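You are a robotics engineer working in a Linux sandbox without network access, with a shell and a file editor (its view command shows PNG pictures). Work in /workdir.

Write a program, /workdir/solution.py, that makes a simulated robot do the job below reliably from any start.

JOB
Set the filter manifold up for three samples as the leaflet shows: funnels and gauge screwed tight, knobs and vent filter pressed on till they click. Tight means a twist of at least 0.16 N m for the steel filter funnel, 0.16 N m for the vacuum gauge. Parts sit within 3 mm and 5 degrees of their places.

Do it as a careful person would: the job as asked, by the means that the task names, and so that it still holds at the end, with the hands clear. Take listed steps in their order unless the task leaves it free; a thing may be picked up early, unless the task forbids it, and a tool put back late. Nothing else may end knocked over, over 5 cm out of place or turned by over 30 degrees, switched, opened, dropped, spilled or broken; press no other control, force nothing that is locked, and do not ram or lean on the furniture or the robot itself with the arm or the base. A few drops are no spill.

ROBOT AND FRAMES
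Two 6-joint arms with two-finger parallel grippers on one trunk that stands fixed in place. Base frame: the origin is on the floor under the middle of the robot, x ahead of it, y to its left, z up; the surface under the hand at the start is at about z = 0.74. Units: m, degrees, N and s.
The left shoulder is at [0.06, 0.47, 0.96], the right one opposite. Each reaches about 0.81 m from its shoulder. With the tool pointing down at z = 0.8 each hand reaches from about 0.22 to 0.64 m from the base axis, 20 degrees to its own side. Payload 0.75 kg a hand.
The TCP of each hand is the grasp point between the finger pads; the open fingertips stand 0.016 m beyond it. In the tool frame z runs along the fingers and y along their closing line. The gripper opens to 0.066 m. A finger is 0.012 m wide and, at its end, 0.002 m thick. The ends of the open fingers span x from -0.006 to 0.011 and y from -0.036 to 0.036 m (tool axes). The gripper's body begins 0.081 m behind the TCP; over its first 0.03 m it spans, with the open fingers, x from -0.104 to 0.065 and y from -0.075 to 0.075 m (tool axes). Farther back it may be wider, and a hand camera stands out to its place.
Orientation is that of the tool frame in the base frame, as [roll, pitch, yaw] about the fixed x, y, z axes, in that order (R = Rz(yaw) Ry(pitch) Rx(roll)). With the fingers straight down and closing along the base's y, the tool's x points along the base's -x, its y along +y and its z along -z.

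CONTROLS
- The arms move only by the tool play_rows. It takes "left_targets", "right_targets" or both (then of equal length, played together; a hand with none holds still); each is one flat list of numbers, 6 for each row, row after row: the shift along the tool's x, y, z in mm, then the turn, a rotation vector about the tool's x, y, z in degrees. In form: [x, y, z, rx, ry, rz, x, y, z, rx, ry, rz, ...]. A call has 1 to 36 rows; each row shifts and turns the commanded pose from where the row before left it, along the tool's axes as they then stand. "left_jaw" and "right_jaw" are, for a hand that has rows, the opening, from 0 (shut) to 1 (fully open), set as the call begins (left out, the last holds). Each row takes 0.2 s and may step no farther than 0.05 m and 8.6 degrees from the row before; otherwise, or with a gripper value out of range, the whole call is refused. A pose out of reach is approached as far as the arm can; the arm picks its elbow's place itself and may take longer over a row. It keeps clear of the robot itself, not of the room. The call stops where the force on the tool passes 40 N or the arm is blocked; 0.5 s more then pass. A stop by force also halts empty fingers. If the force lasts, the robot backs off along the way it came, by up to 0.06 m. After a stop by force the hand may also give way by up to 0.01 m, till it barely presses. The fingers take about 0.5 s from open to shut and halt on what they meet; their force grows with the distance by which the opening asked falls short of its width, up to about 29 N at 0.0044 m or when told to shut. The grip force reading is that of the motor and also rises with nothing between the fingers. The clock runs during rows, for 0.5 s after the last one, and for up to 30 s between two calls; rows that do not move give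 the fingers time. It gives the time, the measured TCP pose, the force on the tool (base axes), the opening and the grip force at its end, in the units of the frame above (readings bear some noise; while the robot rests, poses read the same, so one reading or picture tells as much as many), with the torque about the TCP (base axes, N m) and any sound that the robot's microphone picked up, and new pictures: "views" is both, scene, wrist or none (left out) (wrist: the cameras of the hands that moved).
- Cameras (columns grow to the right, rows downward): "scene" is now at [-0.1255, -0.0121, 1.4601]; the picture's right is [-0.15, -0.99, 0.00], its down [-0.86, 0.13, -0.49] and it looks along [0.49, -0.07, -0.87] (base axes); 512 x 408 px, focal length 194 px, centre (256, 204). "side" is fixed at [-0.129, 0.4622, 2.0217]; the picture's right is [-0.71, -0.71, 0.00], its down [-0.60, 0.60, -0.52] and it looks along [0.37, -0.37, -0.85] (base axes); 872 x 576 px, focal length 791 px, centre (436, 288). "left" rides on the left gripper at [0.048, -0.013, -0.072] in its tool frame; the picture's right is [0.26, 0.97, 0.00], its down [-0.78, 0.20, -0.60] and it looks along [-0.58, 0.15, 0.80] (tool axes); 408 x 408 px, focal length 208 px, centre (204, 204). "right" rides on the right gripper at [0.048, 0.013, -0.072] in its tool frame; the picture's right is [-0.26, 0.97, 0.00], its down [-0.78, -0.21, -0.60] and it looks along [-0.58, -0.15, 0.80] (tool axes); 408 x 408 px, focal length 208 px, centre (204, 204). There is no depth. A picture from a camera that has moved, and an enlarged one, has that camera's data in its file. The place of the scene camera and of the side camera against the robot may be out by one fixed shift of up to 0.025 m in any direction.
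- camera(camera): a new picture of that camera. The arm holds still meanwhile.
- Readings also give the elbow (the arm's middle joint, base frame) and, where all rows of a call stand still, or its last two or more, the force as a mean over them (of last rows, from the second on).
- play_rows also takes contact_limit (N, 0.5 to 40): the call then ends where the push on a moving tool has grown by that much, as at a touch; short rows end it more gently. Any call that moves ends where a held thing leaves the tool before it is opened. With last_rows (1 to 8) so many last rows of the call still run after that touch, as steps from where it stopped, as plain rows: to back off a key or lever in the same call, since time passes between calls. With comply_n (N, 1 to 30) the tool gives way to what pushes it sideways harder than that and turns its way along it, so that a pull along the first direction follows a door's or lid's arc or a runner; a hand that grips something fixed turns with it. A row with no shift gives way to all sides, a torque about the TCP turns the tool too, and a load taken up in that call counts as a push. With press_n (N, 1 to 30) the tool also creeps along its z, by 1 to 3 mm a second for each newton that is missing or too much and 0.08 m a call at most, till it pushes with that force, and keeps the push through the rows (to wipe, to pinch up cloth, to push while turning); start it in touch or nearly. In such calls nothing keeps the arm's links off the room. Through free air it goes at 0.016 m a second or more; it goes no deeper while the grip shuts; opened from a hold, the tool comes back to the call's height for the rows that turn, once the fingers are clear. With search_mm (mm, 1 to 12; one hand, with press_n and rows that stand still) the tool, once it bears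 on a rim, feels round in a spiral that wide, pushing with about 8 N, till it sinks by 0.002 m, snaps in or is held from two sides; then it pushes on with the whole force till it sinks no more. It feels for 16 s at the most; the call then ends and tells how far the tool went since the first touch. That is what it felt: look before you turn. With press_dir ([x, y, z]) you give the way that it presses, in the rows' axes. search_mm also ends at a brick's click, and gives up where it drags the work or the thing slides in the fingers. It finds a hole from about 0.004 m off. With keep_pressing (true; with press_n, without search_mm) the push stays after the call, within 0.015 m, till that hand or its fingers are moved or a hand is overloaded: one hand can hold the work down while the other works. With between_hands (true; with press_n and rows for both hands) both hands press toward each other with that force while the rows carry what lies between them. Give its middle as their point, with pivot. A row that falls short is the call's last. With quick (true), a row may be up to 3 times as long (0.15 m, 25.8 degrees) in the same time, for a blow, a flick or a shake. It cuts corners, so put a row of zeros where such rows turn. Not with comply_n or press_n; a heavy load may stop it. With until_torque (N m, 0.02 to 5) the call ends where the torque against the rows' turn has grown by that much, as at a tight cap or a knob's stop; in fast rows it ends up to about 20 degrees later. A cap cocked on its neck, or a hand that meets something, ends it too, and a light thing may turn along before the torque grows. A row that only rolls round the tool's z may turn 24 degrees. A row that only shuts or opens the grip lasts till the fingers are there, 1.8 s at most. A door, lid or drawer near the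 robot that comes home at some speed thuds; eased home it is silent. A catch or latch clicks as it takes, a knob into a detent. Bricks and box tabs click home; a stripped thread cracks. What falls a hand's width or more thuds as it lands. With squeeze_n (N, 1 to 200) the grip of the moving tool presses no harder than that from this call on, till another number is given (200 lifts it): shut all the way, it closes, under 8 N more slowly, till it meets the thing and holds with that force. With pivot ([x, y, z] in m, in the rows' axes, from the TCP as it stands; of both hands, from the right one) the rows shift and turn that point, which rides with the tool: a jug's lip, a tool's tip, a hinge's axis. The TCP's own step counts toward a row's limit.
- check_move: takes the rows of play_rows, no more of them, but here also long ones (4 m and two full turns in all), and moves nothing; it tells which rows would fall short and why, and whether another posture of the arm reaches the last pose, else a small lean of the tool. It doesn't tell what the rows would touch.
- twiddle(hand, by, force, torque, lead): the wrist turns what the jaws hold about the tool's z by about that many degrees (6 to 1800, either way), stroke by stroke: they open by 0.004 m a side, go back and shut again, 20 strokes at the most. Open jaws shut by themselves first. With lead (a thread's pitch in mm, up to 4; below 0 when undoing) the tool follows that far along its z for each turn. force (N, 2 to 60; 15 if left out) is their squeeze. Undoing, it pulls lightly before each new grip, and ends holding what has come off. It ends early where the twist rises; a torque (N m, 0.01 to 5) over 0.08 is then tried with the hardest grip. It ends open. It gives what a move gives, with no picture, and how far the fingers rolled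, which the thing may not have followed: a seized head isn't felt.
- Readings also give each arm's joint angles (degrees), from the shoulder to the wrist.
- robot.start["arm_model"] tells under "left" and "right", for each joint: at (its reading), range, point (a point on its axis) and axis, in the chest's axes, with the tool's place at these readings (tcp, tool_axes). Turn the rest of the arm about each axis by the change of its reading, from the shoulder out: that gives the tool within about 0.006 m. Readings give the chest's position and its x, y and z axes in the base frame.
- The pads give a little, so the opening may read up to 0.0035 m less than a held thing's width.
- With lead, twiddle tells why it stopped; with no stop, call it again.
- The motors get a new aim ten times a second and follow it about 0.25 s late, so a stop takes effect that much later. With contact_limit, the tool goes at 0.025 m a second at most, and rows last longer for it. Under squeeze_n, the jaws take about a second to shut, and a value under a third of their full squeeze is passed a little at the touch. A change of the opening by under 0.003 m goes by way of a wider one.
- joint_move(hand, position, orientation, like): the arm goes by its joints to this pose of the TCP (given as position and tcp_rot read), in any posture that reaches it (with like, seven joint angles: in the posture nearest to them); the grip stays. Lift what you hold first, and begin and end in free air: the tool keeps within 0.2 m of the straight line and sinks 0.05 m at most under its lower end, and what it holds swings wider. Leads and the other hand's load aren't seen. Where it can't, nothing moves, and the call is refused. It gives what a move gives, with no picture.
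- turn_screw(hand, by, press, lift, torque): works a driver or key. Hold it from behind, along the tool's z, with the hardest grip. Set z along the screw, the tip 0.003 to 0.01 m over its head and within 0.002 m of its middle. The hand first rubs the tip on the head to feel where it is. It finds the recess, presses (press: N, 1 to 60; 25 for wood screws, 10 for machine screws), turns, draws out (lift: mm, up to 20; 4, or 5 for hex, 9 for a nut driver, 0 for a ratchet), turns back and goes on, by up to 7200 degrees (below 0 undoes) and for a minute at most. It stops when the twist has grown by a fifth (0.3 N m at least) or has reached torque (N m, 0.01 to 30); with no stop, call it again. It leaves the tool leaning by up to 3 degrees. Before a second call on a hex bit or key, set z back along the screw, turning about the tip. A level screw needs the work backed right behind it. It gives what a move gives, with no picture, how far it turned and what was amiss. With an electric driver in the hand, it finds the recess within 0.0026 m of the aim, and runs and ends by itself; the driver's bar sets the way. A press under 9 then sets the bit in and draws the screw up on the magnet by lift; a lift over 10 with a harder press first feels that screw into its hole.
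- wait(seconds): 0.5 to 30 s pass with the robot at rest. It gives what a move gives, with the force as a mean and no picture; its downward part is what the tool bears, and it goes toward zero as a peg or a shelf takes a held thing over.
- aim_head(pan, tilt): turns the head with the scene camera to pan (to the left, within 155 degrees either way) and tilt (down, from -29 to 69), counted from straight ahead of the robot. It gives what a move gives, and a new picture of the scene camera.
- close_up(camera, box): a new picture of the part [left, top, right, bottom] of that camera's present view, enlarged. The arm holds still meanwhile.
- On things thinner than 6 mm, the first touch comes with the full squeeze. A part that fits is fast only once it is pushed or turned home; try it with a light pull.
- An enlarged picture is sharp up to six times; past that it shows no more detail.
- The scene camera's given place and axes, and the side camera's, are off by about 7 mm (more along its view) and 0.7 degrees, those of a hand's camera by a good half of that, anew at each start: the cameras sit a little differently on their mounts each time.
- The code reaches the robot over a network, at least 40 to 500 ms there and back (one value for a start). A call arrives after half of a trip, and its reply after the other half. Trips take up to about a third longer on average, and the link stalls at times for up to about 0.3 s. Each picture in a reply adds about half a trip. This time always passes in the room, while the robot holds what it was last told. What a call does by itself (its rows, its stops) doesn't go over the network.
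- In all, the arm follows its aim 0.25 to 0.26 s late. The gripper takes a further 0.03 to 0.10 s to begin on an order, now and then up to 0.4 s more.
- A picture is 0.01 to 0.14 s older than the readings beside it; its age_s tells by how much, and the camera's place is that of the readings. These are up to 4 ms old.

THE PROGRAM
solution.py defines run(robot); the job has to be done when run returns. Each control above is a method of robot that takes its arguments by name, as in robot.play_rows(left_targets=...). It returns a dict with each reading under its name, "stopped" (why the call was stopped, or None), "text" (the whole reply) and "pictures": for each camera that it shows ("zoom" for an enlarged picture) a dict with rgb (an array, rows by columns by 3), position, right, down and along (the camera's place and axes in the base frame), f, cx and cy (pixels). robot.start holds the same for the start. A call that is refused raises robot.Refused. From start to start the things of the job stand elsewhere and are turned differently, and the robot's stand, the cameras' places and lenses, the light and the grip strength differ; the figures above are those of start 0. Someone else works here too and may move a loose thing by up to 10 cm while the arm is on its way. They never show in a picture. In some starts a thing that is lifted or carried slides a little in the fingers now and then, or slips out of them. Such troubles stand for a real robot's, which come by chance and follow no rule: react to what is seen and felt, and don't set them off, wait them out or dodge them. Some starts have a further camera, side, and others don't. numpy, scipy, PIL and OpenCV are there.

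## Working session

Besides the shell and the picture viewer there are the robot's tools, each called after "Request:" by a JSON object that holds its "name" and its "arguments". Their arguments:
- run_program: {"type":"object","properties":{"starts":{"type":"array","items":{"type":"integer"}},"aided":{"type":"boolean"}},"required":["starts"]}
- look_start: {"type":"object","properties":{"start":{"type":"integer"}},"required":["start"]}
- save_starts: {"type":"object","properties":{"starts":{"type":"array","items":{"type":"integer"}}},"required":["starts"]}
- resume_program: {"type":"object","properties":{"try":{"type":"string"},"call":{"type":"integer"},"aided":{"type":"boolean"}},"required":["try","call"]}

Start 0 reads:
t: 0.0
left_position: [0.3612, 0.3014, 1.0447]
left_tcp_rot: [179.5, -0.8, 179.9]
left_wrist_force: [0.3, 0.5, 0.1]
left_ft_torque: [0.0, 0.01, -0.02]
left_grip_width: 0.066
left_grasp_force: 0.0
left_joint angles: [29.2, -2.0, 0.0, 95.3, 0.0, 87.7, 29.1]
left_elbow: [0.1031, 0.446, 1.2619]
right_position: [0.3739, -0.649, 0.9674]
right_tcp_rot: [179.3, -1.3, 179.8]
right_wrist_force: [0.3, 0.6, -1.0]
right_ft_torque: [0.04, 0.0, 0.01]
right_grip_width: 0.066
right_grasp_force: 0.1
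right_joint angles: [-29.7, 3.9, 0.0, 103.2, 0.0, 74.5, -29.5]
right_elbow: [0.1292, -0.509, 1.2551]
chest position: [-0.0002, 0.0, 0.9601]
chest axes: [[1.0, 0.0, 0.0], [0.0, 1.0, 0.0], [0.0, 0.0, 1.0]]
head pan, tilt: [-8.5, 60.5]
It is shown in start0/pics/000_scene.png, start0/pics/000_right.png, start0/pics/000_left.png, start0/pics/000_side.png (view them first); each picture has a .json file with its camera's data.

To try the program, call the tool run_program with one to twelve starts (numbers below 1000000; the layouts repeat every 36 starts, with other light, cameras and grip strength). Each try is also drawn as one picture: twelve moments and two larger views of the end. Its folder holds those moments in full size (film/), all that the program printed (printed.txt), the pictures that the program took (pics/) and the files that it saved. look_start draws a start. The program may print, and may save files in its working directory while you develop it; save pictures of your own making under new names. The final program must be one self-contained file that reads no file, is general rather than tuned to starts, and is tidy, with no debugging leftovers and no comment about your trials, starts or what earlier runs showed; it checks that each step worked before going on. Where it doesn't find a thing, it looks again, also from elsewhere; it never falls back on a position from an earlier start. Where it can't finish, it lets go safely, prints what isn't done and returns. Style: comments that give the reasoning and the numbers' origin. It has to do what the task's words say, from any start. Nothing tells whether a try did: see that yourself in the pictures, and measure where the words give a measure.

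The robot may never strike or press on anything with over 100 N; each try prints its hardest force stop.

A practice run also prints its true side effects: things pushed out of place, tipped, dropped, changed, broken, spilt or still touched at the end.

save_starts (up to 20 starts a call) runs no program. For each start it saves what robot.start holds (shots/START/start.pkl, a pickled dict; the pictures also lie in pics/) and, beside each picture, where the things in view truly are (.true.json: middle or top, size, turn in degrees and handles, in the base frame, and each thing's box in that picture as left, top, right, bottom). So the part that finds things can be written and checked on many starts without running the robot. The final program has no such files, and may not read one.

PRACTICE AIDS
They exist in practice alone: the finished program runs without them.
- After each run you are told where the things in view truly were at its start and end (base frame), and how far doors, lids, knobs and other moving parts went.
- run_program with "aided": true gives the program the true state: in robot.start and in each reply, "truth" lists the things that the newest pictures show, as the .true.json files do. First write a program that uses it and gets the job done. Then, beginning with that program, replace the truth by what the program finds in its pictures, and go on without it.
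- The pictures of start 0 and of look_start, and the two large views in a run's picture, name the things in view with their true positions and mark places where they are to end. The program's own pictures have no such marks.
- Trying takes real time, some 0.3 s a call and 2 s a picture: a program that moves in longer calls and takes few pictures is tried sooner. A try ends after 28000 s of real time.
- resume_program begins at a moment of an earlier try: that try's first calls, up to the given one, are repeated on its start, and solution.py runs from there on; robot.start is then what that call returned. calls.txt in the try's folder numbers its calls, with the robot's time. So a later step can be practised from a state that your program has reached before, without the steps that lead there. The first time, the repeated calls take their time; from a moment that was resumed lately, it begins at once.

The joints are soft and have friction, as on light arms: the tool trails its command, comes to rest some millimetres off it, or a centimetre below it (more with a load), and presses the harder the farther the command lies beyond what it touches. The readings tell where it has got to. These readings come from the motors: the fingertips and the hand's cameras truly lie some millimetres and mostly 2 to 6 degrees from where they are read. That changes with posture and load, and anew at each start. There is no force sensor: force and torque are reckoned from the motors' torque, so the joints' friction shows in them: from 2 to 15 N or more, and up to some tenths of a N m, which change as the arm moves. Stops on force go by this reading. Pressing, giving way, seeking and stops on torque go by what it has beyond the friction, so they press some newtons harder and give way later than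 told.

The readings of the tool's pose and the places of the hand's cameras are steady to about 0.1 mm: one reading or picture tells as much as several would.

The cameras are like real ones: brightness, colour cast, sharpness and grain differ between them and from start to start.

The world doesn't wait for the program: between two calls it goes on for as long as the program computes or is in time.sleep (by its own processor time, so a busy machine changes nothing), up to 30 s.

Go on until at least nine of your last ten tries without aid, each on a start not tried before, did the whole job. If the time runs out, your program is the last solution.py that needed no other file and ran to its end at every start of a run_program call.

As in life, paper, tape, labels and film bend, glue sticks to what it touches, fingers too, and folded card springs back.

```bash
cd /workdir; ls -laR . | head -50; for f in start0/pics/*.json; do echo $f; cat $f; echo; done; nproc; free -g; python3 -c "import cv2, scipy, numpy; print(cv2.__version__, scipy.__version__, numpy.__version__)"; pip list 2>/dev/null
```

```text
.:
total 16
drwxr-xr-x  4 agent agent 4096 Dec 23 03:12 .
drwxr-xr-x 22 root  root  4096 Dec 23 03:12 ..
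drwxr-xr-x  2 agent agent 4096 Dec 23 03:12 pics
drwxr-xr-x  3 agent agent 4096 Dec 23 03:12 start0

./pics:
total 8
drwxr-xr-x 2 agent agent 4096 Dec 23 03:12 .
drwxr-xr-x 4 agent agent 4096 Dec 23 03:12 ..

./start0:
total 12
drwxr-xr-x 3 agent agent 4096 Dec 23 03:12 .
drwxr-xr-x 4 agent agent 4096 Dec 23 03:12 ..
drwxr-xr-x 2 agent agent 4096 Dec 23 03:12 pics

./start0/pics:
total 1492
drwxr-xr-x 2 agent agent   4096 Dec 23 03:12 .
drwxr-xr-x 3 agent agent   4096 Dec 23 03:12 ..
-rw-r--r-- 1 agent agent    197 Jan  1  1970 000_left.json
-rw-r--r-- 1 agent agent 235347 Jan  1  1970 000_left.png
-rw-r--r-- 1 agent agent    199 Jan  1  1970 000_right.json
-rw-r--r-- 1 agent agent 213989 Jan  1  1970 000_right.png
-rw-r--r-- 1 agent agent    201 Jan  1  1970 000_scene.json
-rw-r--r-- 1 agent agent 297093 Jan  1  1970 000_scene.png
-rw-r--r-- 1 agent agent    196 Jan  1  1970 000_side.json
-rw-r--r-- 1 agent agent 748705 Jan  1  1970 000_side.png
start0/pics/000_left.json
{"position": [0.3131, 0.2885, 1.1178], "right": [-0.253, 0.9674, 0.0108], "down": [0.7852, 0.1987, 0.5865], "along": [0.5652, 0.1568, -0.8099], "f": 208.4, "cx": 204.0, "cy": 204.0, "age_s": 0.017}
start0/pics/000_right.json
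{"position": [0.3264, -0.6365, 1.0403], "right": [0.2597, 0.9657, 0.0046], "down": [0.7886, -0.2148, 0.5762], "along": [0.5574, -0.146, -0.8173], "f": 208.4, "cx": 204.0, "cy": 204.0, "age_s": 0.032}
start0/pics/000_scene.json
{"position": [-0.1255, -0.0121, 1.4601], "right": [-0.1472, -0.9891, 0.0], "down": [-0.8608, 0.1281, -0.4926], "along": [0.4872, -0.0725, -0.8703], "f": 193.8, "cx": 256.0, "cy": 204.0, "age_s": 0.041}
start0/pics/000_side.json
{"position": [-0.129, 0.4622, 2.0217], "right": [-0.7065, -0.7077, 0.0], "down": [-0.6045, 0.6035, -0.52], "along": [0.368, -0.3674, -0.8542], "f": 791.3, "cx": 436.0, "cy": 288.0, "age_s": 0.055}
2
               total        used        free      shared  buff/cache   available
Mem:               3           0           3           0           0           3
Swap:              0           0           0
4.12.0 1.16.1 2.3.5
```

View /workdir/start0/pics/000_scene.png

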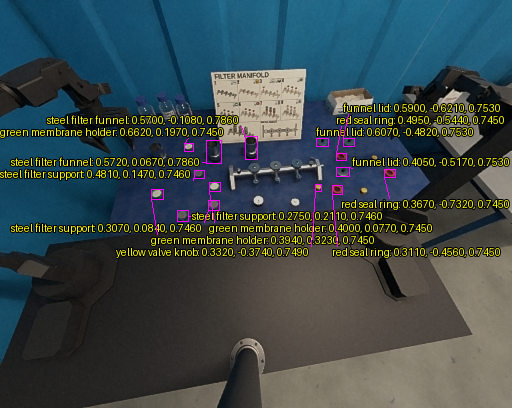

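View /workdir/start0/pics/000_right.png

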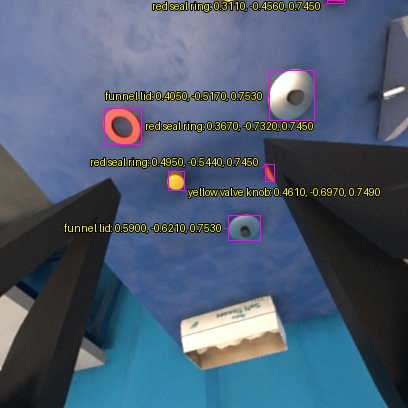

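View /workdir/start0/pics/000_left.png

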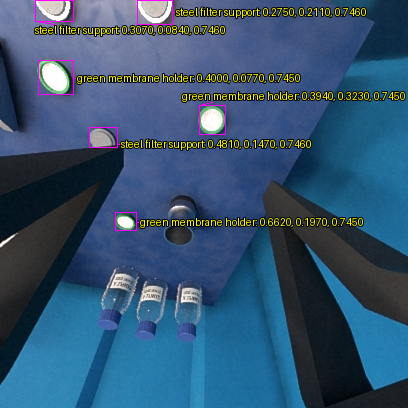

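View /workdir/start0/pics/000_side.png

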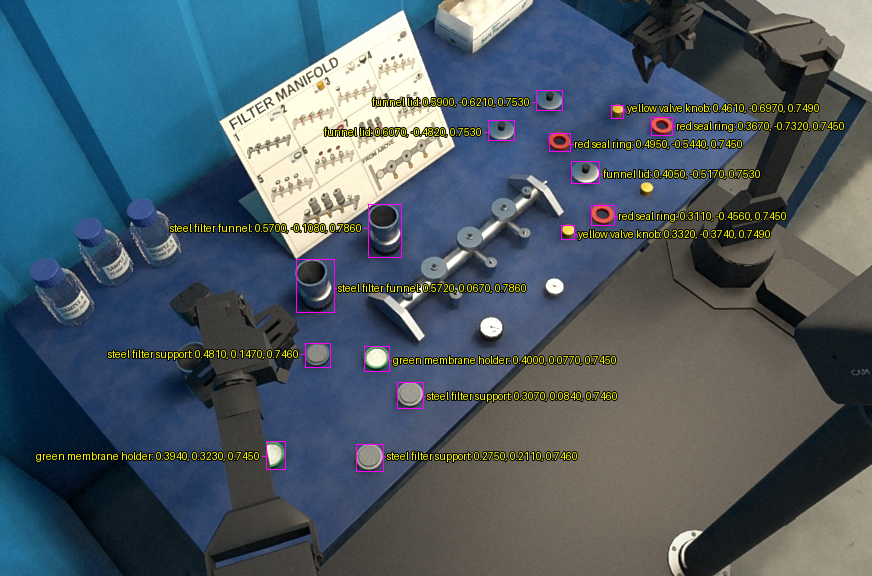

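Request:
{"name": "save_starts", "arguments": {"starts": [0,1,2,3,4,5,6,7,8,9,10,11,12,13,14,15,16,17]}}

```text
shots/0: start.pkl, pics/000_scene.true.json, pics/000_right.true.json, pics/000_left.true.json, pics/000_side.true.json
shots/1: start.pkl, pics/000_scene.true.json, pics/000_right.true.json, pics/000_left.true.json, pics/000_side.true.json
shots/2: start.pkl, pics/000_scene.true.json, pics/000_right.true.json, pics/000_left.true.json, pics/000_side.true.json
shots/3: start.pkl, pics/000_scene.true.json, pics/000_right.true.json, pics/000_left.true.json, pics/000_side.true.json
shots/4: start.pkl, pics/000_scene.true.json, pics/000_right.true.json, pics/000_left.true.json, pics/000_side.true.json
shots/5: start.pkl, pics/000_scene.true.json, pics/000_right.true.json, pics/000_left.true.json, pics/000_side.true.json
shots/6: start.pkl, pics/000_scene.true.json, pics/000_right.true.json, pics/000_left.true.json, pics/000_side.true.json
shots/7: start.pkl, pics/000_scene.true.json, pics/000_right.true.json, pics/000_left.true.json, pics/000_side.true.json
shots/8: start.pkl, pics/000_scene.true.json, pics/000_right.true.json, pics/000_left.true.json, pics/000_side.true.json
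shots/9: start.pkl, pics/000_scene.true.json, pics/000_right.true.json, pics/000_left.true.json, pics/000_side.true.json
shots/10: start.pkl, pics/000_scene.true.json, pics/000_right.true.json, pics/000_left.true.json, pics/000_side.true.json
shots/11: start.pkl, pics/000_scene.true.json, pics/000_right.true.json, pics/000_left.true.json, pics/000_side.true.json
shots/12: start.pkl, pics/000_scene.true.json, pics/000_right.true.json, pics/000_left.true.json, pics/000_side.true.json
shots/13: start.pkl, pics/000_scene.true.json, pics/000_right.true.json, pics/000_left.true.json, pics/000_side.true.json
shots/14: start.pkl, pics/000_scene.true.json, pics/000_right.true.json, pics/000_left.true.json, pics/000_side.true.json
shots/15: start.pkl, pics/000_scene.true.json, pics/000_right.true.json, pics/000_left.true.json, pics/000_side.true.json
shots/16: start.pkl, pics/000_scene.true.json, pics/000_right.true.json, pics/000_left.true.json, pics/000_side.true.json
shots/17: start.pkl, pics/000_scene.true.json, pics/000_right.true.json, pics/000_left.true.json, pics/000_side.true.json
```

```bash
cd /workdir; ls -R shots | head -40; cat shots/0/pics/*side*.true.json; python3 -c "
import pickle
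d=pickle.load(open('shots/0/start.pkl','rb'))
for k,v in d.items():
    if k!='pictures': print(k,':',v)
print({k:list(v.keys()) for k,v in d['pictures'].items()})
"
```

```text
shots:
0
1
10
11
12
13
14
15
16
17
2
3
4
5
6
7
8
9

shots/0:
pics
start.pkl

shots/0/pics:
000_left.json
000_left.png
000_left.true.json
000_right.json
000_right.png
000_right.true.json
000_scene.json
000_scene.png
000_scene.true.json
000_side.json
000_side.png
000_side.true.json

shots/1:
pics
{"time_s": 0.0, "things": [{"name": "steel filter support", "centre": [0.275, 0.211, 0.746], "size": [0.044, 0.044, 0.013], "yaw": -34.0, "tilt": 0, "foot_top_z": [0.74, 0.753], "box": [356, 444, 383, 471]}, {"name": "green membrane holder", "centre": [0.662, 0.197, 0.745], "size": [0.044, 0.044, 0.011], "yaw": -72.0, "tilt": 0, "foot_top_z": [0.74, 0.751]}, {"name": "red seal ring", "centre": [0.367, -0.732, 0.745], "size": [0.044, 0.044, 0.011], "yaw": 32.0, "tilt": 0, "foot_top_z": [0.74, 0.751], "box": [651, 117, 672, 135]}, {"name": "funnel lid", "centre": [0.607, -0.482, 0.753], "size": [0.056, 0.056, 0.026], "yaw": 47.0, "tilt": 0, "foot_top_z": [0.74, 0.766], "box": [488, 120, 514, 140]}, {"name": "steel filter support", "centre": [0.481, 0.147, 0.746], "size": [0.044, 0.044, 0.013], "yaw": 177.0, "tilt": 0, "foot_top_z": [0.74, 0.753], "box": [305, 343, 330, 367]}, {"name": "green membrane holder", "centre": [0.4, 0.077, 0.745], "size": [0.044, 0.044, 0.011], "yaw": 55.0, "tilt": 0, "foot_top_z": [0.74, 0.751], "box": [364, 346, 389, 371]}, {"name": "red seal ring", "centre": [0.495, -0.544, 0.745], "size": [0.044, 0.044, 0.011], "yaw": -91.0, "tilt": 0, "foot_top_z": [0.74, 0.751], "box": [549, 133, 570, 151]}, {"name": "funnel lid", "centre": [0.405, -0.517, 0.753], "size": [0.056, 0.056, 0.026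], "yaw": -106.0, "tilt": 0, "foot_top_z": [0.74, 0.766], "box": [571, 161, 599, 183]}, {"name": "steel filter support", "centre": [0.307, 0.084, 0.746], "size": [0.044, 0.044, 0.013], "yaw": 161.0, "tilt": 0, "foot_top_z": [0.74, 0.753], "box": [397, 382, 423, 408]}, {"name": "green membrane holder", "centre": [0.394, 0.323, 0.745], "size": [0.044, 0.044, 0.011], "yaw": -69.0, "tilt": 0, "foot_top_z": [0.74, 0.751], "box": [266, 441, 285, 469]}, {"name": "red seal ring", "centre": [0.311, -0.456, 0.745], "size": [0.044, 0.044, 0.011], "yaw": -10.0, "tilt": 0, "foot_top_z": [0.74, 0.751], "box": [591, 205, 614, 225]}, {"name": "funnel lid", "centre": [0.59, -0.621, 0.753], "size": [0.056, 0.056, 0.026], "yaw": 6.0, "tilt": 0, "foot_top_z": [0.74, 0.766], "box": [536, 90, 562, 110]}, {"name": "steel filter funnel", "centre": [0.572, 0.067, 0.786], "size": [0.058, 0.057, 0.092], "yaw": -180.0, "tilt": 0, "foot_top_z": [0.74, 0.832], "box": [296, 259, 334, 312]}, {"name": "yellow valve knob", "centre": [0.461, -0.697, 0.749], "size": [0.024, 0.024, 0.018], "yaw": 86.0, "tilt": 0, "foot_top_z": [0.74, 0.758], "box": [611, 105, 623, 118]}, {"name": "steel filter funnel", "centre": [0.57, -0.108, 0.786], "size": [0.058, 0.057, 0.092], "yaw": -124.0, "tilt": 0, "foot_top_z": [0.74, 0.832], "box": [368, 204, 401, 257]}, {"name": "yellow valve knob", "centre": [0.332, -0.374, 0.749], "size": [0.024, 0.024, 0.018], "yaw": -93.0, "tilt": 0, "foot_top_z": [0.74, 0.758], "box": [561, 225, 574, 239]}]}stopped : None
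text : t: 0.0
left_position: [0.3612, 0.3014, 1.0447]
left_tcp_rot: [179.5, -0.8, 179.9]
left_wrist_force: [0.3, 0.5, 0.1]
left_ft_torque: [0.0, 0.01, -0.02]
left_grip_width: 0.066
left_grasp_force: 0.0
left_joint angles: [29.2, -2.0, 0.0, 95.3, 0.0, 87.7, 29.1]
left_elbow: [0.1031, 0.446, 1.2619]
right_position: [0.3739, -0.649, 0.9674]
right_tcp_rot: [179.3, -1.3, 179.8]
right_wrist_force: [0.3, 0.6, -1.0]
right_ft_torque: [0.04, 0.0, 0.01]
right_grip_width: 0.066
right_grasp_force: 0.1
right_joint angles: [-29.7, 3.9, 0.0, 103.2, 0.0, 74.5, -29.5]
right_elbow: [0.1292, -0.509, 1.2551]
chest position: [-0.0002, 0.0, 0.9601]
chest axes: [[1.0, 0.0, 0.0], [0.0, 1.0, 0.0], [0.0, 0.0, 1.0]]
head pan, tilt: [-8.5, 60.5]
t : 0.0
left_position : [0.3612, 0.3014, 1.0447]
left_tcp_rot : [179.5, -0.8, 179.9]
left_wrist_force : [0.3, 0.5, 0.1]
left_ft_torque : [0.0, 0.01, -0.02]
left_grip_width : 0.066
left_grasp_force : 0.0
left_joint angles : [29.2, -2.0, 0.0, 95.3, 0.0, 87.7, 29.1]
left_elbow : [0.1031, 0.446, 1.2619]
right_position : [0.3739, -0.649, 0.9674]
right_tcp_rot : [179.3, -1.3, 179.8]
right_wrist_force : [0.3, 0.6, -1.0]
right_ft_torque : [0.04, 0.0, 0.01]
right_grip_width : 0.066
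right_grasp_force : 0.1
right_joint angles : [-29.7, 3.9, 0.0, 103.2, 0.0, 74.5, -29.5]
right_elbow : [0.1292, -0.509, 1.2551]
chest position : [-0.0002, 0.0, 0.9601]
chest axes : [[1.0, 0.0, 0.0], [0.0, 1.0, 0.0], [0.0, 0.0, 1.0]]
head pan, tilt : [-8.5, 60.5]
arm_model : {'left': {'at': [29.25, -1.99, 0.0, 95.31, -0.03, 87.69, 29.07], 'range': [[-175.0, 175.0], [-104.0, 70.0], [0.0, 0.0], [2.0, 178.0], [-175.0, 175.0], [-105.0, 126.0], [-175.0, 175.0]], 'point': [[0.06, 0.47, -0.048], [0.06, 0.47, 0.0], [0.06, 0.47, 0.0], [0.1028, 0.446, 0.3019], [0.2771, 0.3485, 0.2903], [0.3642, 0.2997, 0.2845], [0.3626, 0.3006, 0.1798]], 'axis': [[0.0, 0.0, -1.0], [0.4886, 0.8725, 0.0], [0.0, 0.0, 0.0], [0.4886, 0.8725, 0.0], [-0.8711, 0.4877, 0.0579], [0.4886, 0.8725, 0.0005], [0.0152, -0.0091, 0.9998]], 'slides': [False, False, False, False, False, False, False], 'tcp': [0.3612, 0.3015, 0.0848], 'tool_axes': [[-0.9999, 0.0022, 0.0144], [0.0023, 1.0, 0.009], [-0.0144, 0.0091, -0.9999]]}, 'right': {'at': [-29.67, 3.89, 0.0, 103.19, -0.04, 74.45, -29.51], 'range': [[-175.0, 175.0], [-104.0, 70.0], [0.0, 0.0], [2.0, 178.0], [-175.0, 175.0], [-105.0, 126.0], [-175.0, 175.0]], 'point': [[0.06, -0.47, -0.0481], [0.06, -0.47, 0.0], [0.06, -0.47, 0.0], [0.1293, -0.5095, 0.2953], [0.2954, -0.6041, 0.2365], [0.3785, -0.6514, 0.2072], [0.376, -0.6501, 0.1024]], 'axis': [[0.0, 0.0, 1.0], [0.495, 0.8689, 0.0], [0.0, 0.0, 0.0], [0.495, 0.8689, 0.0], [0.8306, -0.4732, -0.2937], [0.4948, 0.869, -0.0007], [-0.0235, 0.0126, -0.9996]], 'slides': [False, False, False, False, False, False, False], 'tcp': [0.3739, -0.6489, 0.0075], 'tool_axes': [[-0.9997, 0.0032, 0.0228], [0.0034, 0.9999, 0.0125], [-0.0228, 0.0126, -0.9997]]}}
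{'scene': ['position', 'right', 'down', 'along', 'f', 'cx', 'cy', 'age_s', 'rgb'], 'right': ['position', 'right', 'down', 'along', 'f', 'cx', 'cy', 'age_s', 'rgb'], 'left': ['position', 'right', 'down', 'along', 'f', 'cx', 'cy', 'age_s', 'rgb'], 'side': ['position', 'right', 'down', 'along', 'f', 'cx', 'cy', 'age_s', 'rgb']}
```

```bash
cd /workdir; cat > solution.py <<'E'
import numpy as np
def run(robot):
    r=robot.close_up(camera='scene', box=[205,62,311,146])
    print(r['text']); print({k:{a:(b.shape if a=='rgb' else b) for a,b in v.items()} for k,v in r['pictures'].items()})
    r=robot.close_up(camera='side', box=[215,60,345,190])
    r=robot.close_up(camera='side', box=[320,5,460,145])
    r=robot.close_up(camera='side', box=[255,130,385,260])
    r=robot.close_up(camera='side', box=[335,90,465,220])
    print({k:{a:(b.shape if a=='rgb' else b) for a,b in v.items()} for k,v in r['pictures'].items()})
    r=robot.close_up(camera='side', box=[360,165,580,350])
    r=robot.close_up(camera='scene', box=[222,140,332,220])
    print(r['text'])
    print(r.get('truth'))
    print(robot.start.get('truth'))
    print(dir(robot))
E
python3 - <<'E'
import json,glob
for s in range(18):
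    names={}
    for f in glob.glob(f'shots/{s}/pics/*.true.json'):
        for t in json.load(open(f))['things']:
            names[(t['name'],tuple(t['centre']))]=t
    print(s,len(names))
    if s<4:
        for k in sorted(names): 
            t=names[k]; print('  ',{a:b for a,b in t.items() if a!='box'})
E
```

```text
0 16
   {'name': 'funnel lid', 'centre': [0.405, -0.517, 0.753], 'size': [0.056, 0.056, 0.026], 'yaw': -106.0, 'tilt': 0, 'foot_top_z': [0.74, 0.766]}
   {'name': 'funnel lid', 'centre': [0.59, -0.621, 0.753], 'size': [0.056, 0.056, 0.026], 'yaw': 6.0, 'tilt': 0, 'foot_top_z': [0.74, 0.766]}
   {'name': 'funnel lid', 'centre': [0.607, -0.482, 0.753], 'size': [0.056, 0.056, 0.026], 'yaw': 47.0, 'tilt': 0, 'foot_top_z': [0.74, 0.766]}
   {'name': 'green membrane holder', 'centre': [0.394, 0.323, 0.745], 'size': [0.044, 0.044, 0.011], 'yaw': -69.0, 'tilt': 0, 'foot_top_z': [0.74, 0.751]}
   {'name': 'green membrane holder', 'centre': [0.4, 0.077, 0.745], 'size': [0.044, 0.044, 0.011], 'yaw': 55.0, 'tilt': 0, 'foot_top_z': [0.74, 0.751]}
   {'name': 'green membrane holder', 'centre': [0.662, 0.197, 0.745], 'size': [0.044, 0.044, 0.011], 'yaw': -72.0, 'tilt': 0, 'foot_top_z': [0.74, 0.751]}
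   {'name': 'red seal ring', 'centre': [0.311, -0.456, 0.745], 'size': [0.044, 0.044, 0.011], 'yaw': -10.0, 'tilt': 0, 'foot_top_z': [0.74, 0.751]}
   {'name': 'red seal ring', 'centre': [0.367, -0.732, 0.745], 'size': [0.044, 0.044, 0.011], 'yaw': 32.0, 'tilt': 0, 'foot_top_z': [0.74, 0.751]}
   {'name': 'red seal ring', 'centre': [0.495, -0.544, 0.745], 'size': [0.044, 0.044, 0.011], 'yaw': -91.0, 'tilt': 0, 'foot_top_z': [0.74, 0.751]}
   {'name': 'steel filter funnel', 'centre': [0.57, -0.108, 0.786], 'size': [0.058, 0.057, 0.092], 'yaw': -124.0, 'tilt': 0, 'foot_top_z': [0.74, 0.832]}
   {'name': 'steel filter funnel', 'centre': [0.572, 0.067, 0.786], 'size': [0.058, 0.057, 0.092], 'yaw': -180.0, 'tilt': 0, 'foot_top_z': [0.74, 0.832]}
   {'name': 'steel filter support', 'centre': [0.275, 0.211, 0.746], 'size': [0.044, 0.044, 0.013], 'yaw': -34.0, 'tilt': 0, 'foot_top_z': [0.74, 0.753]}
   {'name': 'steel filter support', 'centre': [0.307, 0.084, 0.746], 'size': [0.044, 0.044, 0.013], 'yaw': 161.0, 'tilt': 0, 'foot_top_z': [0.74, 0.753]}
   {'name': 'steel filter support', 'centre': [0.481, 0.147, 0.746], 'size': [0.044, 0.044, 0.013], 'yaw': 177.0, 'tilt': 0, 'foot_top_z': [0.74, 0.753]}
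   {'name': 'yellow valve knob', 'centre': [0.332, -0.374, 0.749], 'size': [0.024, 0.024, 0.018], 'yaw': -93.0, 'tilt': 0, 'foot_top_z': [0.74, 0.758]}
   {'name': 'yellow valve knob', 'centre': [0.461, -0.697, 0.749], 'size': [0.024, 0.024, 0.018], 'yaw': 86.0, 'tilt': 0, 'foot_top_z': [0.74, 0.758]}
1 16
   {'name': 'funnel lid', 'centre': [0.275, -0.522, 0.753], 'size': [0.056, 0.056, 0.026], 'yaw': 74.0, 'tilt': 0, 'foot_top_z': [0.74, 0.766]}
   {'name': 'funnel lid', 'centre': [0.547, -0.478, 0.753], 'size': [0.056, 0.056, 0.026], 'yaw': -71.0, 'tilt': 0, 'foot_top_z': [0.74, 0.766]}
   {'name': 'funnel lid', 'centre': [0.586, -0.735, 0.753], 'size': [0.056, 0.056, 0.026], 'yaw': 93.0, 'tilt': 0, 'foot_top_z': [0.74, 0.766]}
   {'name': 'green membrane holder', 'centre': [0.272, 0.197, 0.745], 'size': [0.044, 0.044, 0.011], 'yaw': -86.0, 'tilt': 0, 'foot_top_z': [0.74, 0.751]}
   {'name': 'green membrane holder', 'centre': [0.272, 0.288, 0.745], 'size': [0.044, 0.044, 0.011], 'yaw': -177.0, 'tilt': 0, 'foot_top_z': [0.74, 0.751]}
   {'name': 'green membrane holder', 'centre': [0.557, -0.013, 0.745], 'size': [0.044, 0.044, 0.011], 'yaw': 148.0, 'tilt': 0, 'foot_top_z': [0.74, 0.751]}
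   {'name': 'red seal ring', 'centre': [0.232, -0.695, 0.745], 'size': [0.044, 0.044, 0.011], 'yaw': 12.0, 'tilt': 0, 'foot_top_z': [0.74, 0.751]}
   {'name': 'red seal ring', 'centre': [0.359, -0.567, 0.745], 'size': [0.044, 0.044, 0.011], 'yaw': 33.0, 'tilt': 0, 'foot_top_z': [0.74, 0.751]}
   {'name': 'red seal ring', 'centre': [0.467, -0.608, 0.745], 'size': [0.044, 0.044, 0.011], 'yaw': 122.0, 'tilt': 0, 'foot_top_z': [0.74, 0.751]}
   {'name': 'steel filter funnel', 'centre': [0.289, -0.06, 0.786], 'size': [0.058, 0.057, 0.092], 'yaw': 123.0, 'tilt': 0, 'foot_top_z': [0.74, 0.832]}
   {'name': 'steel filter funnel', 'centre': [0.367, 0.345, 0.786], 'size': [0.058, 0.057, 0.092], 'yaw': -22.0, 'tilt': 0, 'foot_top_z': [0.74, 0.832]}
   {'name': 'steel filter support', 'centre': [0.257, -0.172, 0.746], 'size': [0.044, 0.044, 0.013], 'yaw': -3.0, 'tilt': 0, 'foot_top_z': [0.74, 0.753]}
   {'name': 'steel filter support', 'centre': [0.279, 0.118, 0.746], 'size': [0.044, 0.044, 0.013], 'yaw': 97.0, 'tilt': 0, 'foot_top_z': [0.74, 0.753]}
   {'name': 'steel filter support', 'centre': [0.597, 0.085, 0.746], 'size': [0.044, 0.044, 0.013], 'yaw': 17.0, 'tilt': 0, 'foot_top_z': [0.74, 0.753]}
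   {'name': 'yellow valve knob', 'centre': [0.396, -0.644, 0.749], 'size': [0.024, 0.024, 0.018], 'yaw': 43.0, 'tilt': 0, 'foot_top_z': [0.74, 0.758]}
   {'name': 'yellow valve knob', 'centre': [0.407, -0.459, 0.749], 'size': [0.024, 0.024, 0.018], 'yaw': -122.0, 'tilt': 0, 'foot_top_z': [0.74, 0.758]}
2 16
   {'name': 'funnel lid', 'centre': [0.34, -0.628, 0.753], 'size': [0.056, 0.056, 0.026], 'yaw': -164.0, 'tilt': 0, 'foot_top_z': [0.74, 0.766]}
   {'name': 'funnel lid', 'centre': [0.564, -0.366, 0.753], 'size': [0.056, 0.056, 0.026], 'yaw': 157.0, 'tilt': 0, 'foot_top_z': [0.74, 0.766]}
   {'name': 'funnel lid', 'centre': [0.59, -0.581, 0.753], 'size': [0.056, 0.056, 0.026], 'yaw': 10.0, 'tilt': 0, 'foot_top_z': [0.74, 0.766]}
   {'name': 'green membrane holder', 'centre': [0.378, 0.233, 0.745], 'size': [0.044, 0.044, 0.011], 'yaw': 52.0, 'tilt': 0, 'foot_top_z': [0.74, 0.751]}
   {'name': 'green membrane holder', 'centre': [0.562, -0.186, 0.745], 'size': [0.044, 0.044, 0.011], 'yaw': 83.0, 'tilt': 0, 'foot_top_z': [0.74, 0.751]}
   {'name': 'green membrane holder', 'centre': [0.599, 0.049, 0.745], 'size': [0.044, 0.044, 0.011], 'yaw': -32.0, 'tilt': 0, 'foot_top_z': [0.74, 0.751]}
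   {'name': 'red seal ring', 'centre': [0.32, -0.532, 0.745], 'size': [0.044, 0.044, 0.011], 'yaw': -37.0, 'tilt': 0, 'foot_top_z': [0.74, 0.751]}
   {'name': 'red seal ring', 'centre': [0.338, -0.742, 0.745], 'size': [0.044, 0.044, 0.011], 'yaw': -161.0, 'tilt': 0, 'foot_top_z': [0.74, 0.751]}
   {'name': 'red seal ring', 'centre': [0.416, -0.543, 0.745], 'size': [0.044, 0.044, 0.011], 'yaw': -146.0, 'tilt': 0, 'foot_top_z': [0.74, 0.751]}
   {'name': 'steel filter funnel', 'centre': [0.447, 0.054, 0.786], 'size': [0.058, 0.057, 0.092], 'yaw': 81.0, 'tilt': 0, 'foot_top_z': [0.74, 0.832]}
   {'name': 'steel filter funnel', 'centre': [0.593, -0.064, 0.786], 'size': [0.058, 0.057, 0.092], 'yaw': 141.0, 'tilt': 0, 'foot_top_z': [0.74, 0.832]}
   {'name': 'steel filter support', 'centre': [0.274, 0.002, 0.746], 'size': [0.044, 0.044, 0.013], 'yaw': -164.0, 'tilt': 0, 'foot_top_z': [0.74, 0.753]}
   {'name': 'steel filter support', 'centre': [0.323, 0.105, 0.746], 'size': [0.044, 0.044, 0.013], 'yaw': -59.0, 'tilt': 0, 'foot_top_z': [0.74, 0.753]}
   {'name': 'steel filter support', 'centre': [0.325, -0.125, 0.746], 'size': [0.044, 0.044, 0.013], 'yaw': 97.0, 'tilt': 0, 'foot_top_z': [0.74, 0.753]}
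   {'name': 'yellow valve knob', 'centre': [0.318, -0.309, 0.749], 'size': [0.024, 0.024, 0.018], 'yaw': 132.0, 'tilt': 0, 'foot_top_z': [0.74, 0.758]}
   {'name': 'yellow valve knob', 'centre': [0.508, -0.779, 0.749], 'size': [0.024, 0.024, 0.018], 'yaw': 85.0, 'tilt': 0, 'foot_top_z': [0.74, 0.758]}
3 16
   {'name': 'funnel lid', 'centre': [0.367, -0.594, 0.753], 'size': [0.056, 0.056, 0.026], 'yaw': -17.0, 'tilt': 0, 'foot_top_z': [0.74, 0.766]}
   {'name': 'funnel lid', 'centre': [0.562, -0.414, 0.753], 'size': [0.056, 0.056, 0.026], 'yaw': 170.0, 'tilt': 0, 'foot_top_z': [0.74, 0.766]}
   {'name': 'funnel lid', 'centre': [0.69, -0.496, 0.753], 'size': [0.056, 0.056, 0.026], 'yaw': 65.0, 'tilt': 0, 'foot_top_z': [0.74, 0.766]}
   {'name': 'green membrane holder', 'centre': [0.312, 0.075, 0.745], 'size': [0.044, 0.044, 0.011], 'yaw': -122.0, 'tilt': 0, 'foot_top_z': [0.74, 0.751]}
   {'name': 'green membrane holder', 'centre': [0.337, 0.333, 0.745], 'size': [0.044, 0.044, 0.011], 'yaw': 71.0, 'tilt': 0, 'foot_top_z': [0.74, 0.751]}
   {'name': 'green membrane holder', 'centre': [0.515, 0.178, 0.745], 'size': [0.044, 0.044, 0.011], 'yaw': -1.0, 'tilt': 0, 'foot_top_z': [0.74, 0.751]}
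   {'name': 'red seal ring', 'centre': [0.281, -0.505, 0.745], 'size': [0.044, 0.044, 0.011], 'yaw': 9.0, 'tilt': 0, 'foot_top_z': [0.74, 0.751]}
   {'name': 'red seal ring', 'centre': [0.291, -0.419, 0.745], 'size': [0.044, 0.044, 0.011], 'yaw': 135.0, 'tilt': 0, 'foot_top_z': [0.74, 0.751]}
   {'name': 'red seal ring', 'centre': [0.562, -0.593, 0.745], 'size': [0.044, 0.044, 0.011], 'yaw': -139.0, 'tilt': 0, 'foot_top_z': [0.74, 0.751]}
   {'name': 'steel filter funnel', 'centre': [0.567, -0.142, 0.786], 'size': [0.058, 0.057, 0.092], 'yaw': -47.0, 'tilt': 0, 'foot_top_z': [0.74, 0.832]}
   {'name': 'steel filter funnel', 'centre': [0.567, 0.053, 0.786], 'size': [0.058, 0.057, 0.092], 'yaw': -129.0, 'tilt': 0, 'foot_top_z': [0.74, 0.832]}
   {'name': 'steel filter support', 'centre': [0.286, -0.119, 0.746], 'size': [0.044, 0.044, 0.013], 'yaw': -68.0, 'tilt': 0, 'foot_top_z': [0.74, 0.753]}
   {'name': 'steel filter support', 'centre': [0.35, 0.246, 0.746], 'size': [0.044, 0.044, 0.013], 'yaw': 77.0, 'tilt': 0, 'foot_top_z': [0.74, 0.753]}
   {'name': 'steel filter support', 'centre': [0.395, 0.056, 0.746], 'size': [0.044, 0.044, 0.013], 'yaw': 20.0, 'tilt': 0, 'foot_top_z': [0.74, 0.753]}
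   {'name': 'yellow valve knob', 'centre': [0.402, -0.758, 0.749], 'size': [0.024, 0.024, 0.018], 'yaw': 103.0, 'tilt': 0, 'foot_top_z': [0.74, 0.758]}
   {'name': 'yellow valve knob', 'centre': [0.499, -0.499, 0.749], 'size': [0.024, 0.024, 0.018], 'yaw': -128.0, 'tilt': 0, 'foot_top_z': [0.74, 0.758]}
4 16
5 16
6 16
7 16
8 16
9 16
10 16
11 16
12 16
13 16
14 16
15 16
16 16
17 16
```

Request:
{"name": "run_program", "arguments": {"starts": [0], "aided": true}}

```text
start 0: the program ran to its end; ended at 1 s after 7 calls; force stops 0; side effects: none; picture: runs/002_start0/film.png
truly, at the start (base frame, m): steel filter support middle [0.275, 0.211, 0.746], turned -34.0 degrees; green membrane holder middle [0.662, 0.197, 0.745], turned -72.0 degrees; red seal ring middle [0.367, -0.732, 0.745], turned 32.0 degrees; funnel lid middle [0.607, -0.482, 0.753], turned 47.0 degrees; steel filter support middle [0.481, 0.147, 0.746], turned 177.0 degrees; green membrane holder middle [0.4, 0.077, 0.745], turned 55.0 degrees; red seal ring middle [0.495, -0.544, 0.745], turned -91.0 degrees; funnel lid middle [0.405, -0.517, 0.753], turned -106.0 degrees; steel filter support middle [0.307, 0.084, 0.746], turned 161.0 degrees; green membrane holder middle [0.394, 0.323, 0.745], turned -69.0 degrees; red seal ring middle [0.311, -0.456, 0.745], turned -10.0 degrees; funnel lid middle [0.59, -0.621, 0.753], turned 6.0 degrees; steel filter funnel middle [0.572, 0.067, 0.786], turned -180.0 degrees; yellow valve knob middle [0.461, -0.697, 0.749], turned 86.0 degrees; steel filter funnel middle [0.57, -0.108, 0.786], turned -124.0 degrees; yellow valve knob middle [0.332, -0.374, 0.749], turned -93.0 degrees
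truly, at the end (base frame, m): steel filter support middle [0.275, 0.211, 0.746], turned -34.0 degrees; green membrane holder middle [0.662, 0.197, 0.745], turned -72.0 degrees; red seal ring middle [0.367, -0.732, 0.745], turned 32.0 degrees; funnel lid middle [0.607, -0.482, 0.753], turned 47.0 degrees; steel filter support middle [0.481, 0.147, 0.746], turned 177.0 degrees; green membrane holder middle [0.4, 0.077, 0.745], turned 55.0 degrees; red seal ring middle [0.495, -0.544, 0.745], turned -91.0 degrees; funnel lid middle [0.405, -0.517, 0.753], turned -106.0 degrees; steel filter support middle [0.307, 0.084, 0.746], turned 161.0 degrees; green membrane holder middle [0.394, 0.323, 0.745], turned -69.0 degrees; red seal ring middle [0.311, -0.456, 0.745], turned -10.0 degrees; funnel lid middle [0.59, -0.621, 0.753], turned 6.0 degrees; steel filter funnel middle [0.572, 0.067, 0.786], turned -180.0 degrees; yellow valve knob middle [0.461, -0.697, 0.749], turned 86.0 degrees; steel filter funnel middle [0.57, -0.108, 0.786], turned -124.0 degrees; yellow valve knob middle [0.332, -0.374, 0.749], turned -93.0 degrees
tre': [0.367, -0.732, 0.745], 'size': [0.044, 0.044, 0.011], 'yaw': 32.0, 'tilt': 0, 'foot_top_z': [0.74, 0.751]}, {'name': 'funnel lid', 'centre': [0.607, -0.482, 0.753], 'size': [0.056, 0.056, 0.026], 'yaw': 47.0, 'tilt': 0, 'foot_top_z': [0.74, 0.766]}, {'name': 'steel filter support', 'centre': [0.481, 0.147, 0.746], 'size': [0.044, 0.044, 0.013], 'yaw': 177.0, 'tilt': 0, 'foot_top_z': [0.74, 0.753]}, {'name': 'green membrane holder', 'centre': [0.4, 0.077, 0.745], 'size': [0.044, 0.044, 0.011], 'yaw': 55.0, 'tilt': 0, 'foot_top_z': [0.74, 0.751]}, {'name': 'red seal ring', 'centre': [0.495, -0.544, 0.745], 'size': [0.044, 0.044, 0.011], 'yaw':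 -91.0, 'tilt': 0, 'foot_top_z': [0.74, 0.751]}, {'name': 'funnel lid', 'centre': [0.405, -0.517, 0.753], 'size': [0.056, 0.056, 0.026], 'yaw': -106.0, 'tilt': 0, 'foot_top_z': [0.74, 0.766]}, {'name': 'steel filter support', 'centre': [0.307, 0.084, 0.746], 'size': [0.044, 0.044, 0.013], 'yaw': 161.0, 'tilt': 0, 'foot_top_z': [0.74, 0.753]}, {'name': 'green membrane holder', 'centre': [0.394, 0.323, 0.745], 'size': [0.044, 0.044, 0.011], 'yaw': -69.0, 'tilt': 0, 'foot_top_z': [0.74, 0.751]}, {'name': 'red seal ring', 'centre': [0.311, -0.456, 0.745], 'size': [0.044, 0.044, 0.011], 'yaw': -10.0, 'tilt': 0, 'foot_top_z': [0.74, 0.751]}, {'name': 'funnel lid', 'centre': [0.59, -0.621, 0.753], 'size': [0.056, 0.056, 0.026], 'yaw': 6.0, 'tilt': 0, 'foot_top_z': [0.74, 0.766]}, {'name': 'steel filter funnel', 'centre': [0.572, 0.067, 0.786], 'size': [0.058, 0.057, 0.092], 'yaw': -180.0, 'tilt': 0, 'foot_top_z': [0.74, 0.832]}, {'name': 'yellow valve knob', 'centre': [0.461, -0.697, 0.749], 'size': [0.024, 0.024, 0.018], 'yaw': 86.0, 'tilt': 0, 'foot_top_z': [0.74, 0.758]}, {'name': 'steel filter funnel', 'centre': [0.57, -0.108, 0.786], 'size': [0.058, 0.057, 0.092], 'yaw': -124.0, 'tilt': 0, 'foot_top_z': [0.74, 0.832]}, {'name': 'yellow valve knob', 'centre': [0.332, -0.374, 0.749], 'size': [0.024, 0.024, 0.018], 'yaw': -93.0, 'tilt': 0, 'foot_top_z': [0.74, 0.758]}]
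['Refused', '__class__', '__delattr__', '__dict__', '__dir__', '__doc__', '__eq__', '__firstlineno__', '__format__', '__ge__', '__getattr__', '__getattribute__', '__getstate__', '__gt__', '__hash__', '__init__', '__init_subclass__', '__le__', '__lt__', '__module__', '__ne__', '__new__', '__reduce__', '__reduce_ex__', '__repr__', '__setattr__', '__sizeof__', '__static_attributes__', '__str__', '__subclasshook__', '__weakref__', '_answer', '_n', 'start']
```

```bash
cd /workdir; ls -R runs/002_start0; cut -c1-600 runs/002_start0/printed.txt | head -40; cat runs/002_start0/calls.txt
```

```text
runs/002_start0:
calls.txt
film
film.png
pics
printed.txt
solution.py

runs/002_start0/film:
00_0s.png
01_0s.png
02_0s.png
03_0s.png
04_0s.png
05_0s.png
06_1s.png
07_1s.png
08_1s.png
09_1s.png
10_1s.png
11_1s.png

runs/002_start0/pics:
000_left.json
000_left.png
000_right.json
000_right.png
000_scene.json
000_scene.png
000_side.json
000_side.png
001_zoom.json
001_zoom.png
002_zoom.json
002_zoom.png
003_zoom.json
003_zoom.png
004_zoom.json
004_zoom.png
005_zoom.json
005_zoom.png
006_zoom.json
006_zoom.png
007_zoom.json
007_zoom.png
4.83 times; it has an f, cx and cy of its own
{'zoom': {'position': array([-0.1255, -0.0121,  1.4601]), 'right': array([-0.1472, -0.9891,  0.    ]), 'down': array([-0.8608,  0.1281, -0.4926]), 'along': array([ 0.4872, -0.0725, -0.8703]), 'f': 936.3, 'cx': 246.3, 'cy': 687.0, 'age_s': 0.041, 'rgb': (408, 512, 3)}}
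{'zoom': {'position': array([-0.129 ,  0.4622,  2.0217]), 'right': array([-0.7065, -0.7077,  0.    ]), 'down': array([-0.6045,  0.6035, -0.52  ]), 'along': array([ 0.368 , -0.3674, -0.8542]), 'f': 3506.0, 'cx': 595.5, 'cy': 877.3, 'age_s': 0.055, 'rgb': (576, 872, 3)}}
4.66 times; it has an f, cx and cy of its own
[{'name': 'steel filter support', 'centre': [0.275, 0.211, 0.746], 'size': [0.044, 0.044, 0.013], 'yaw': -34.0, 'tilt': 0, 'foot_top_z': [0.74, 0.753]}, {'name': 'green membrane holder', 'centre': [0.662, 0.197, 0.745], 'size': [0.044, 0.044, 0.011], 'yaw': -72.0, 'tilt': 0, 'foot_top_z': [0.74, 0.751]}, {'name': 'red seal ring', 'centre': [0.367, -0.732, 0.745], 'size': [0.044, 0.044, 0.011], 'yaw': 32.0, 'tilt': 0, 'foot_top_z': [0.74, 0.751]}, {'name': 'funnel lid', 'centre': [0.607, -0.482, 0.753], 'size': [0.056, 0.056, 0.026], 'yaw': 47.0, 'tilt': 0, 'foot_top_z': [0.74, 0.766]}, {'name'
[{'name': 'steel filter support', 'centre': [0.275, 0.211, 0.746], 'size': [0.044, 0.044, 0.013], 'yaw': -34.0, 'tilt': 0, 'foot_top_z': [0.74, 0.753]}, {'name': 'green membrane holder', 'centre': [0.662, 0.197, 0.745], 'size': [0.044, 0.044, 0.011], 'yaw': -72.0, 'tilt': 0, 'foot_top_z': [0.74, 0.751]}, {'name': 'red seal ring', 'centre': [0.367, -0.732, 0.745], 'size': [0.044, 0.044, 0.011], 'yaw': 32.0, 'tilt': 0, 'foot_top_z': [0.74, 0.751]}, {'name': 'funnel lid', 'centre': [0.607, -0.482, 0.753], 'size': [0.056, 0.056, 0.026], 'yaw': 47.0, 'tilt': 0, 'foot_top_z': [0.74, 0.766]}, {'name'
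['Refused', '__class__', '__delattr__', '__dict__', '__dir__', '__doc__', '__eq__', '__firstlineno__', '__format__', '__ge__', '__getattr__', '__getattribute__', '__getstate__', '__gt__', '__hash__', '__init__', '__init_subclass__', '__le__', '__lt__', '__module__', '__ne__', '__new__', '__reduce__', '__reduce_ex__', '__repr__', '__setattr__', '__sizeof__', '__static_attributes__', '__str__', '__subclasshook__', '__weakref__', '_answer', '_n', 'start']
1 0.1 s close_up
2 0.2 s close_up
3 0.3 s close_up
4 0.5 s close_up
5 0.6 s close_up
6 0.7 s close_up
7 0.9 s close_up
```

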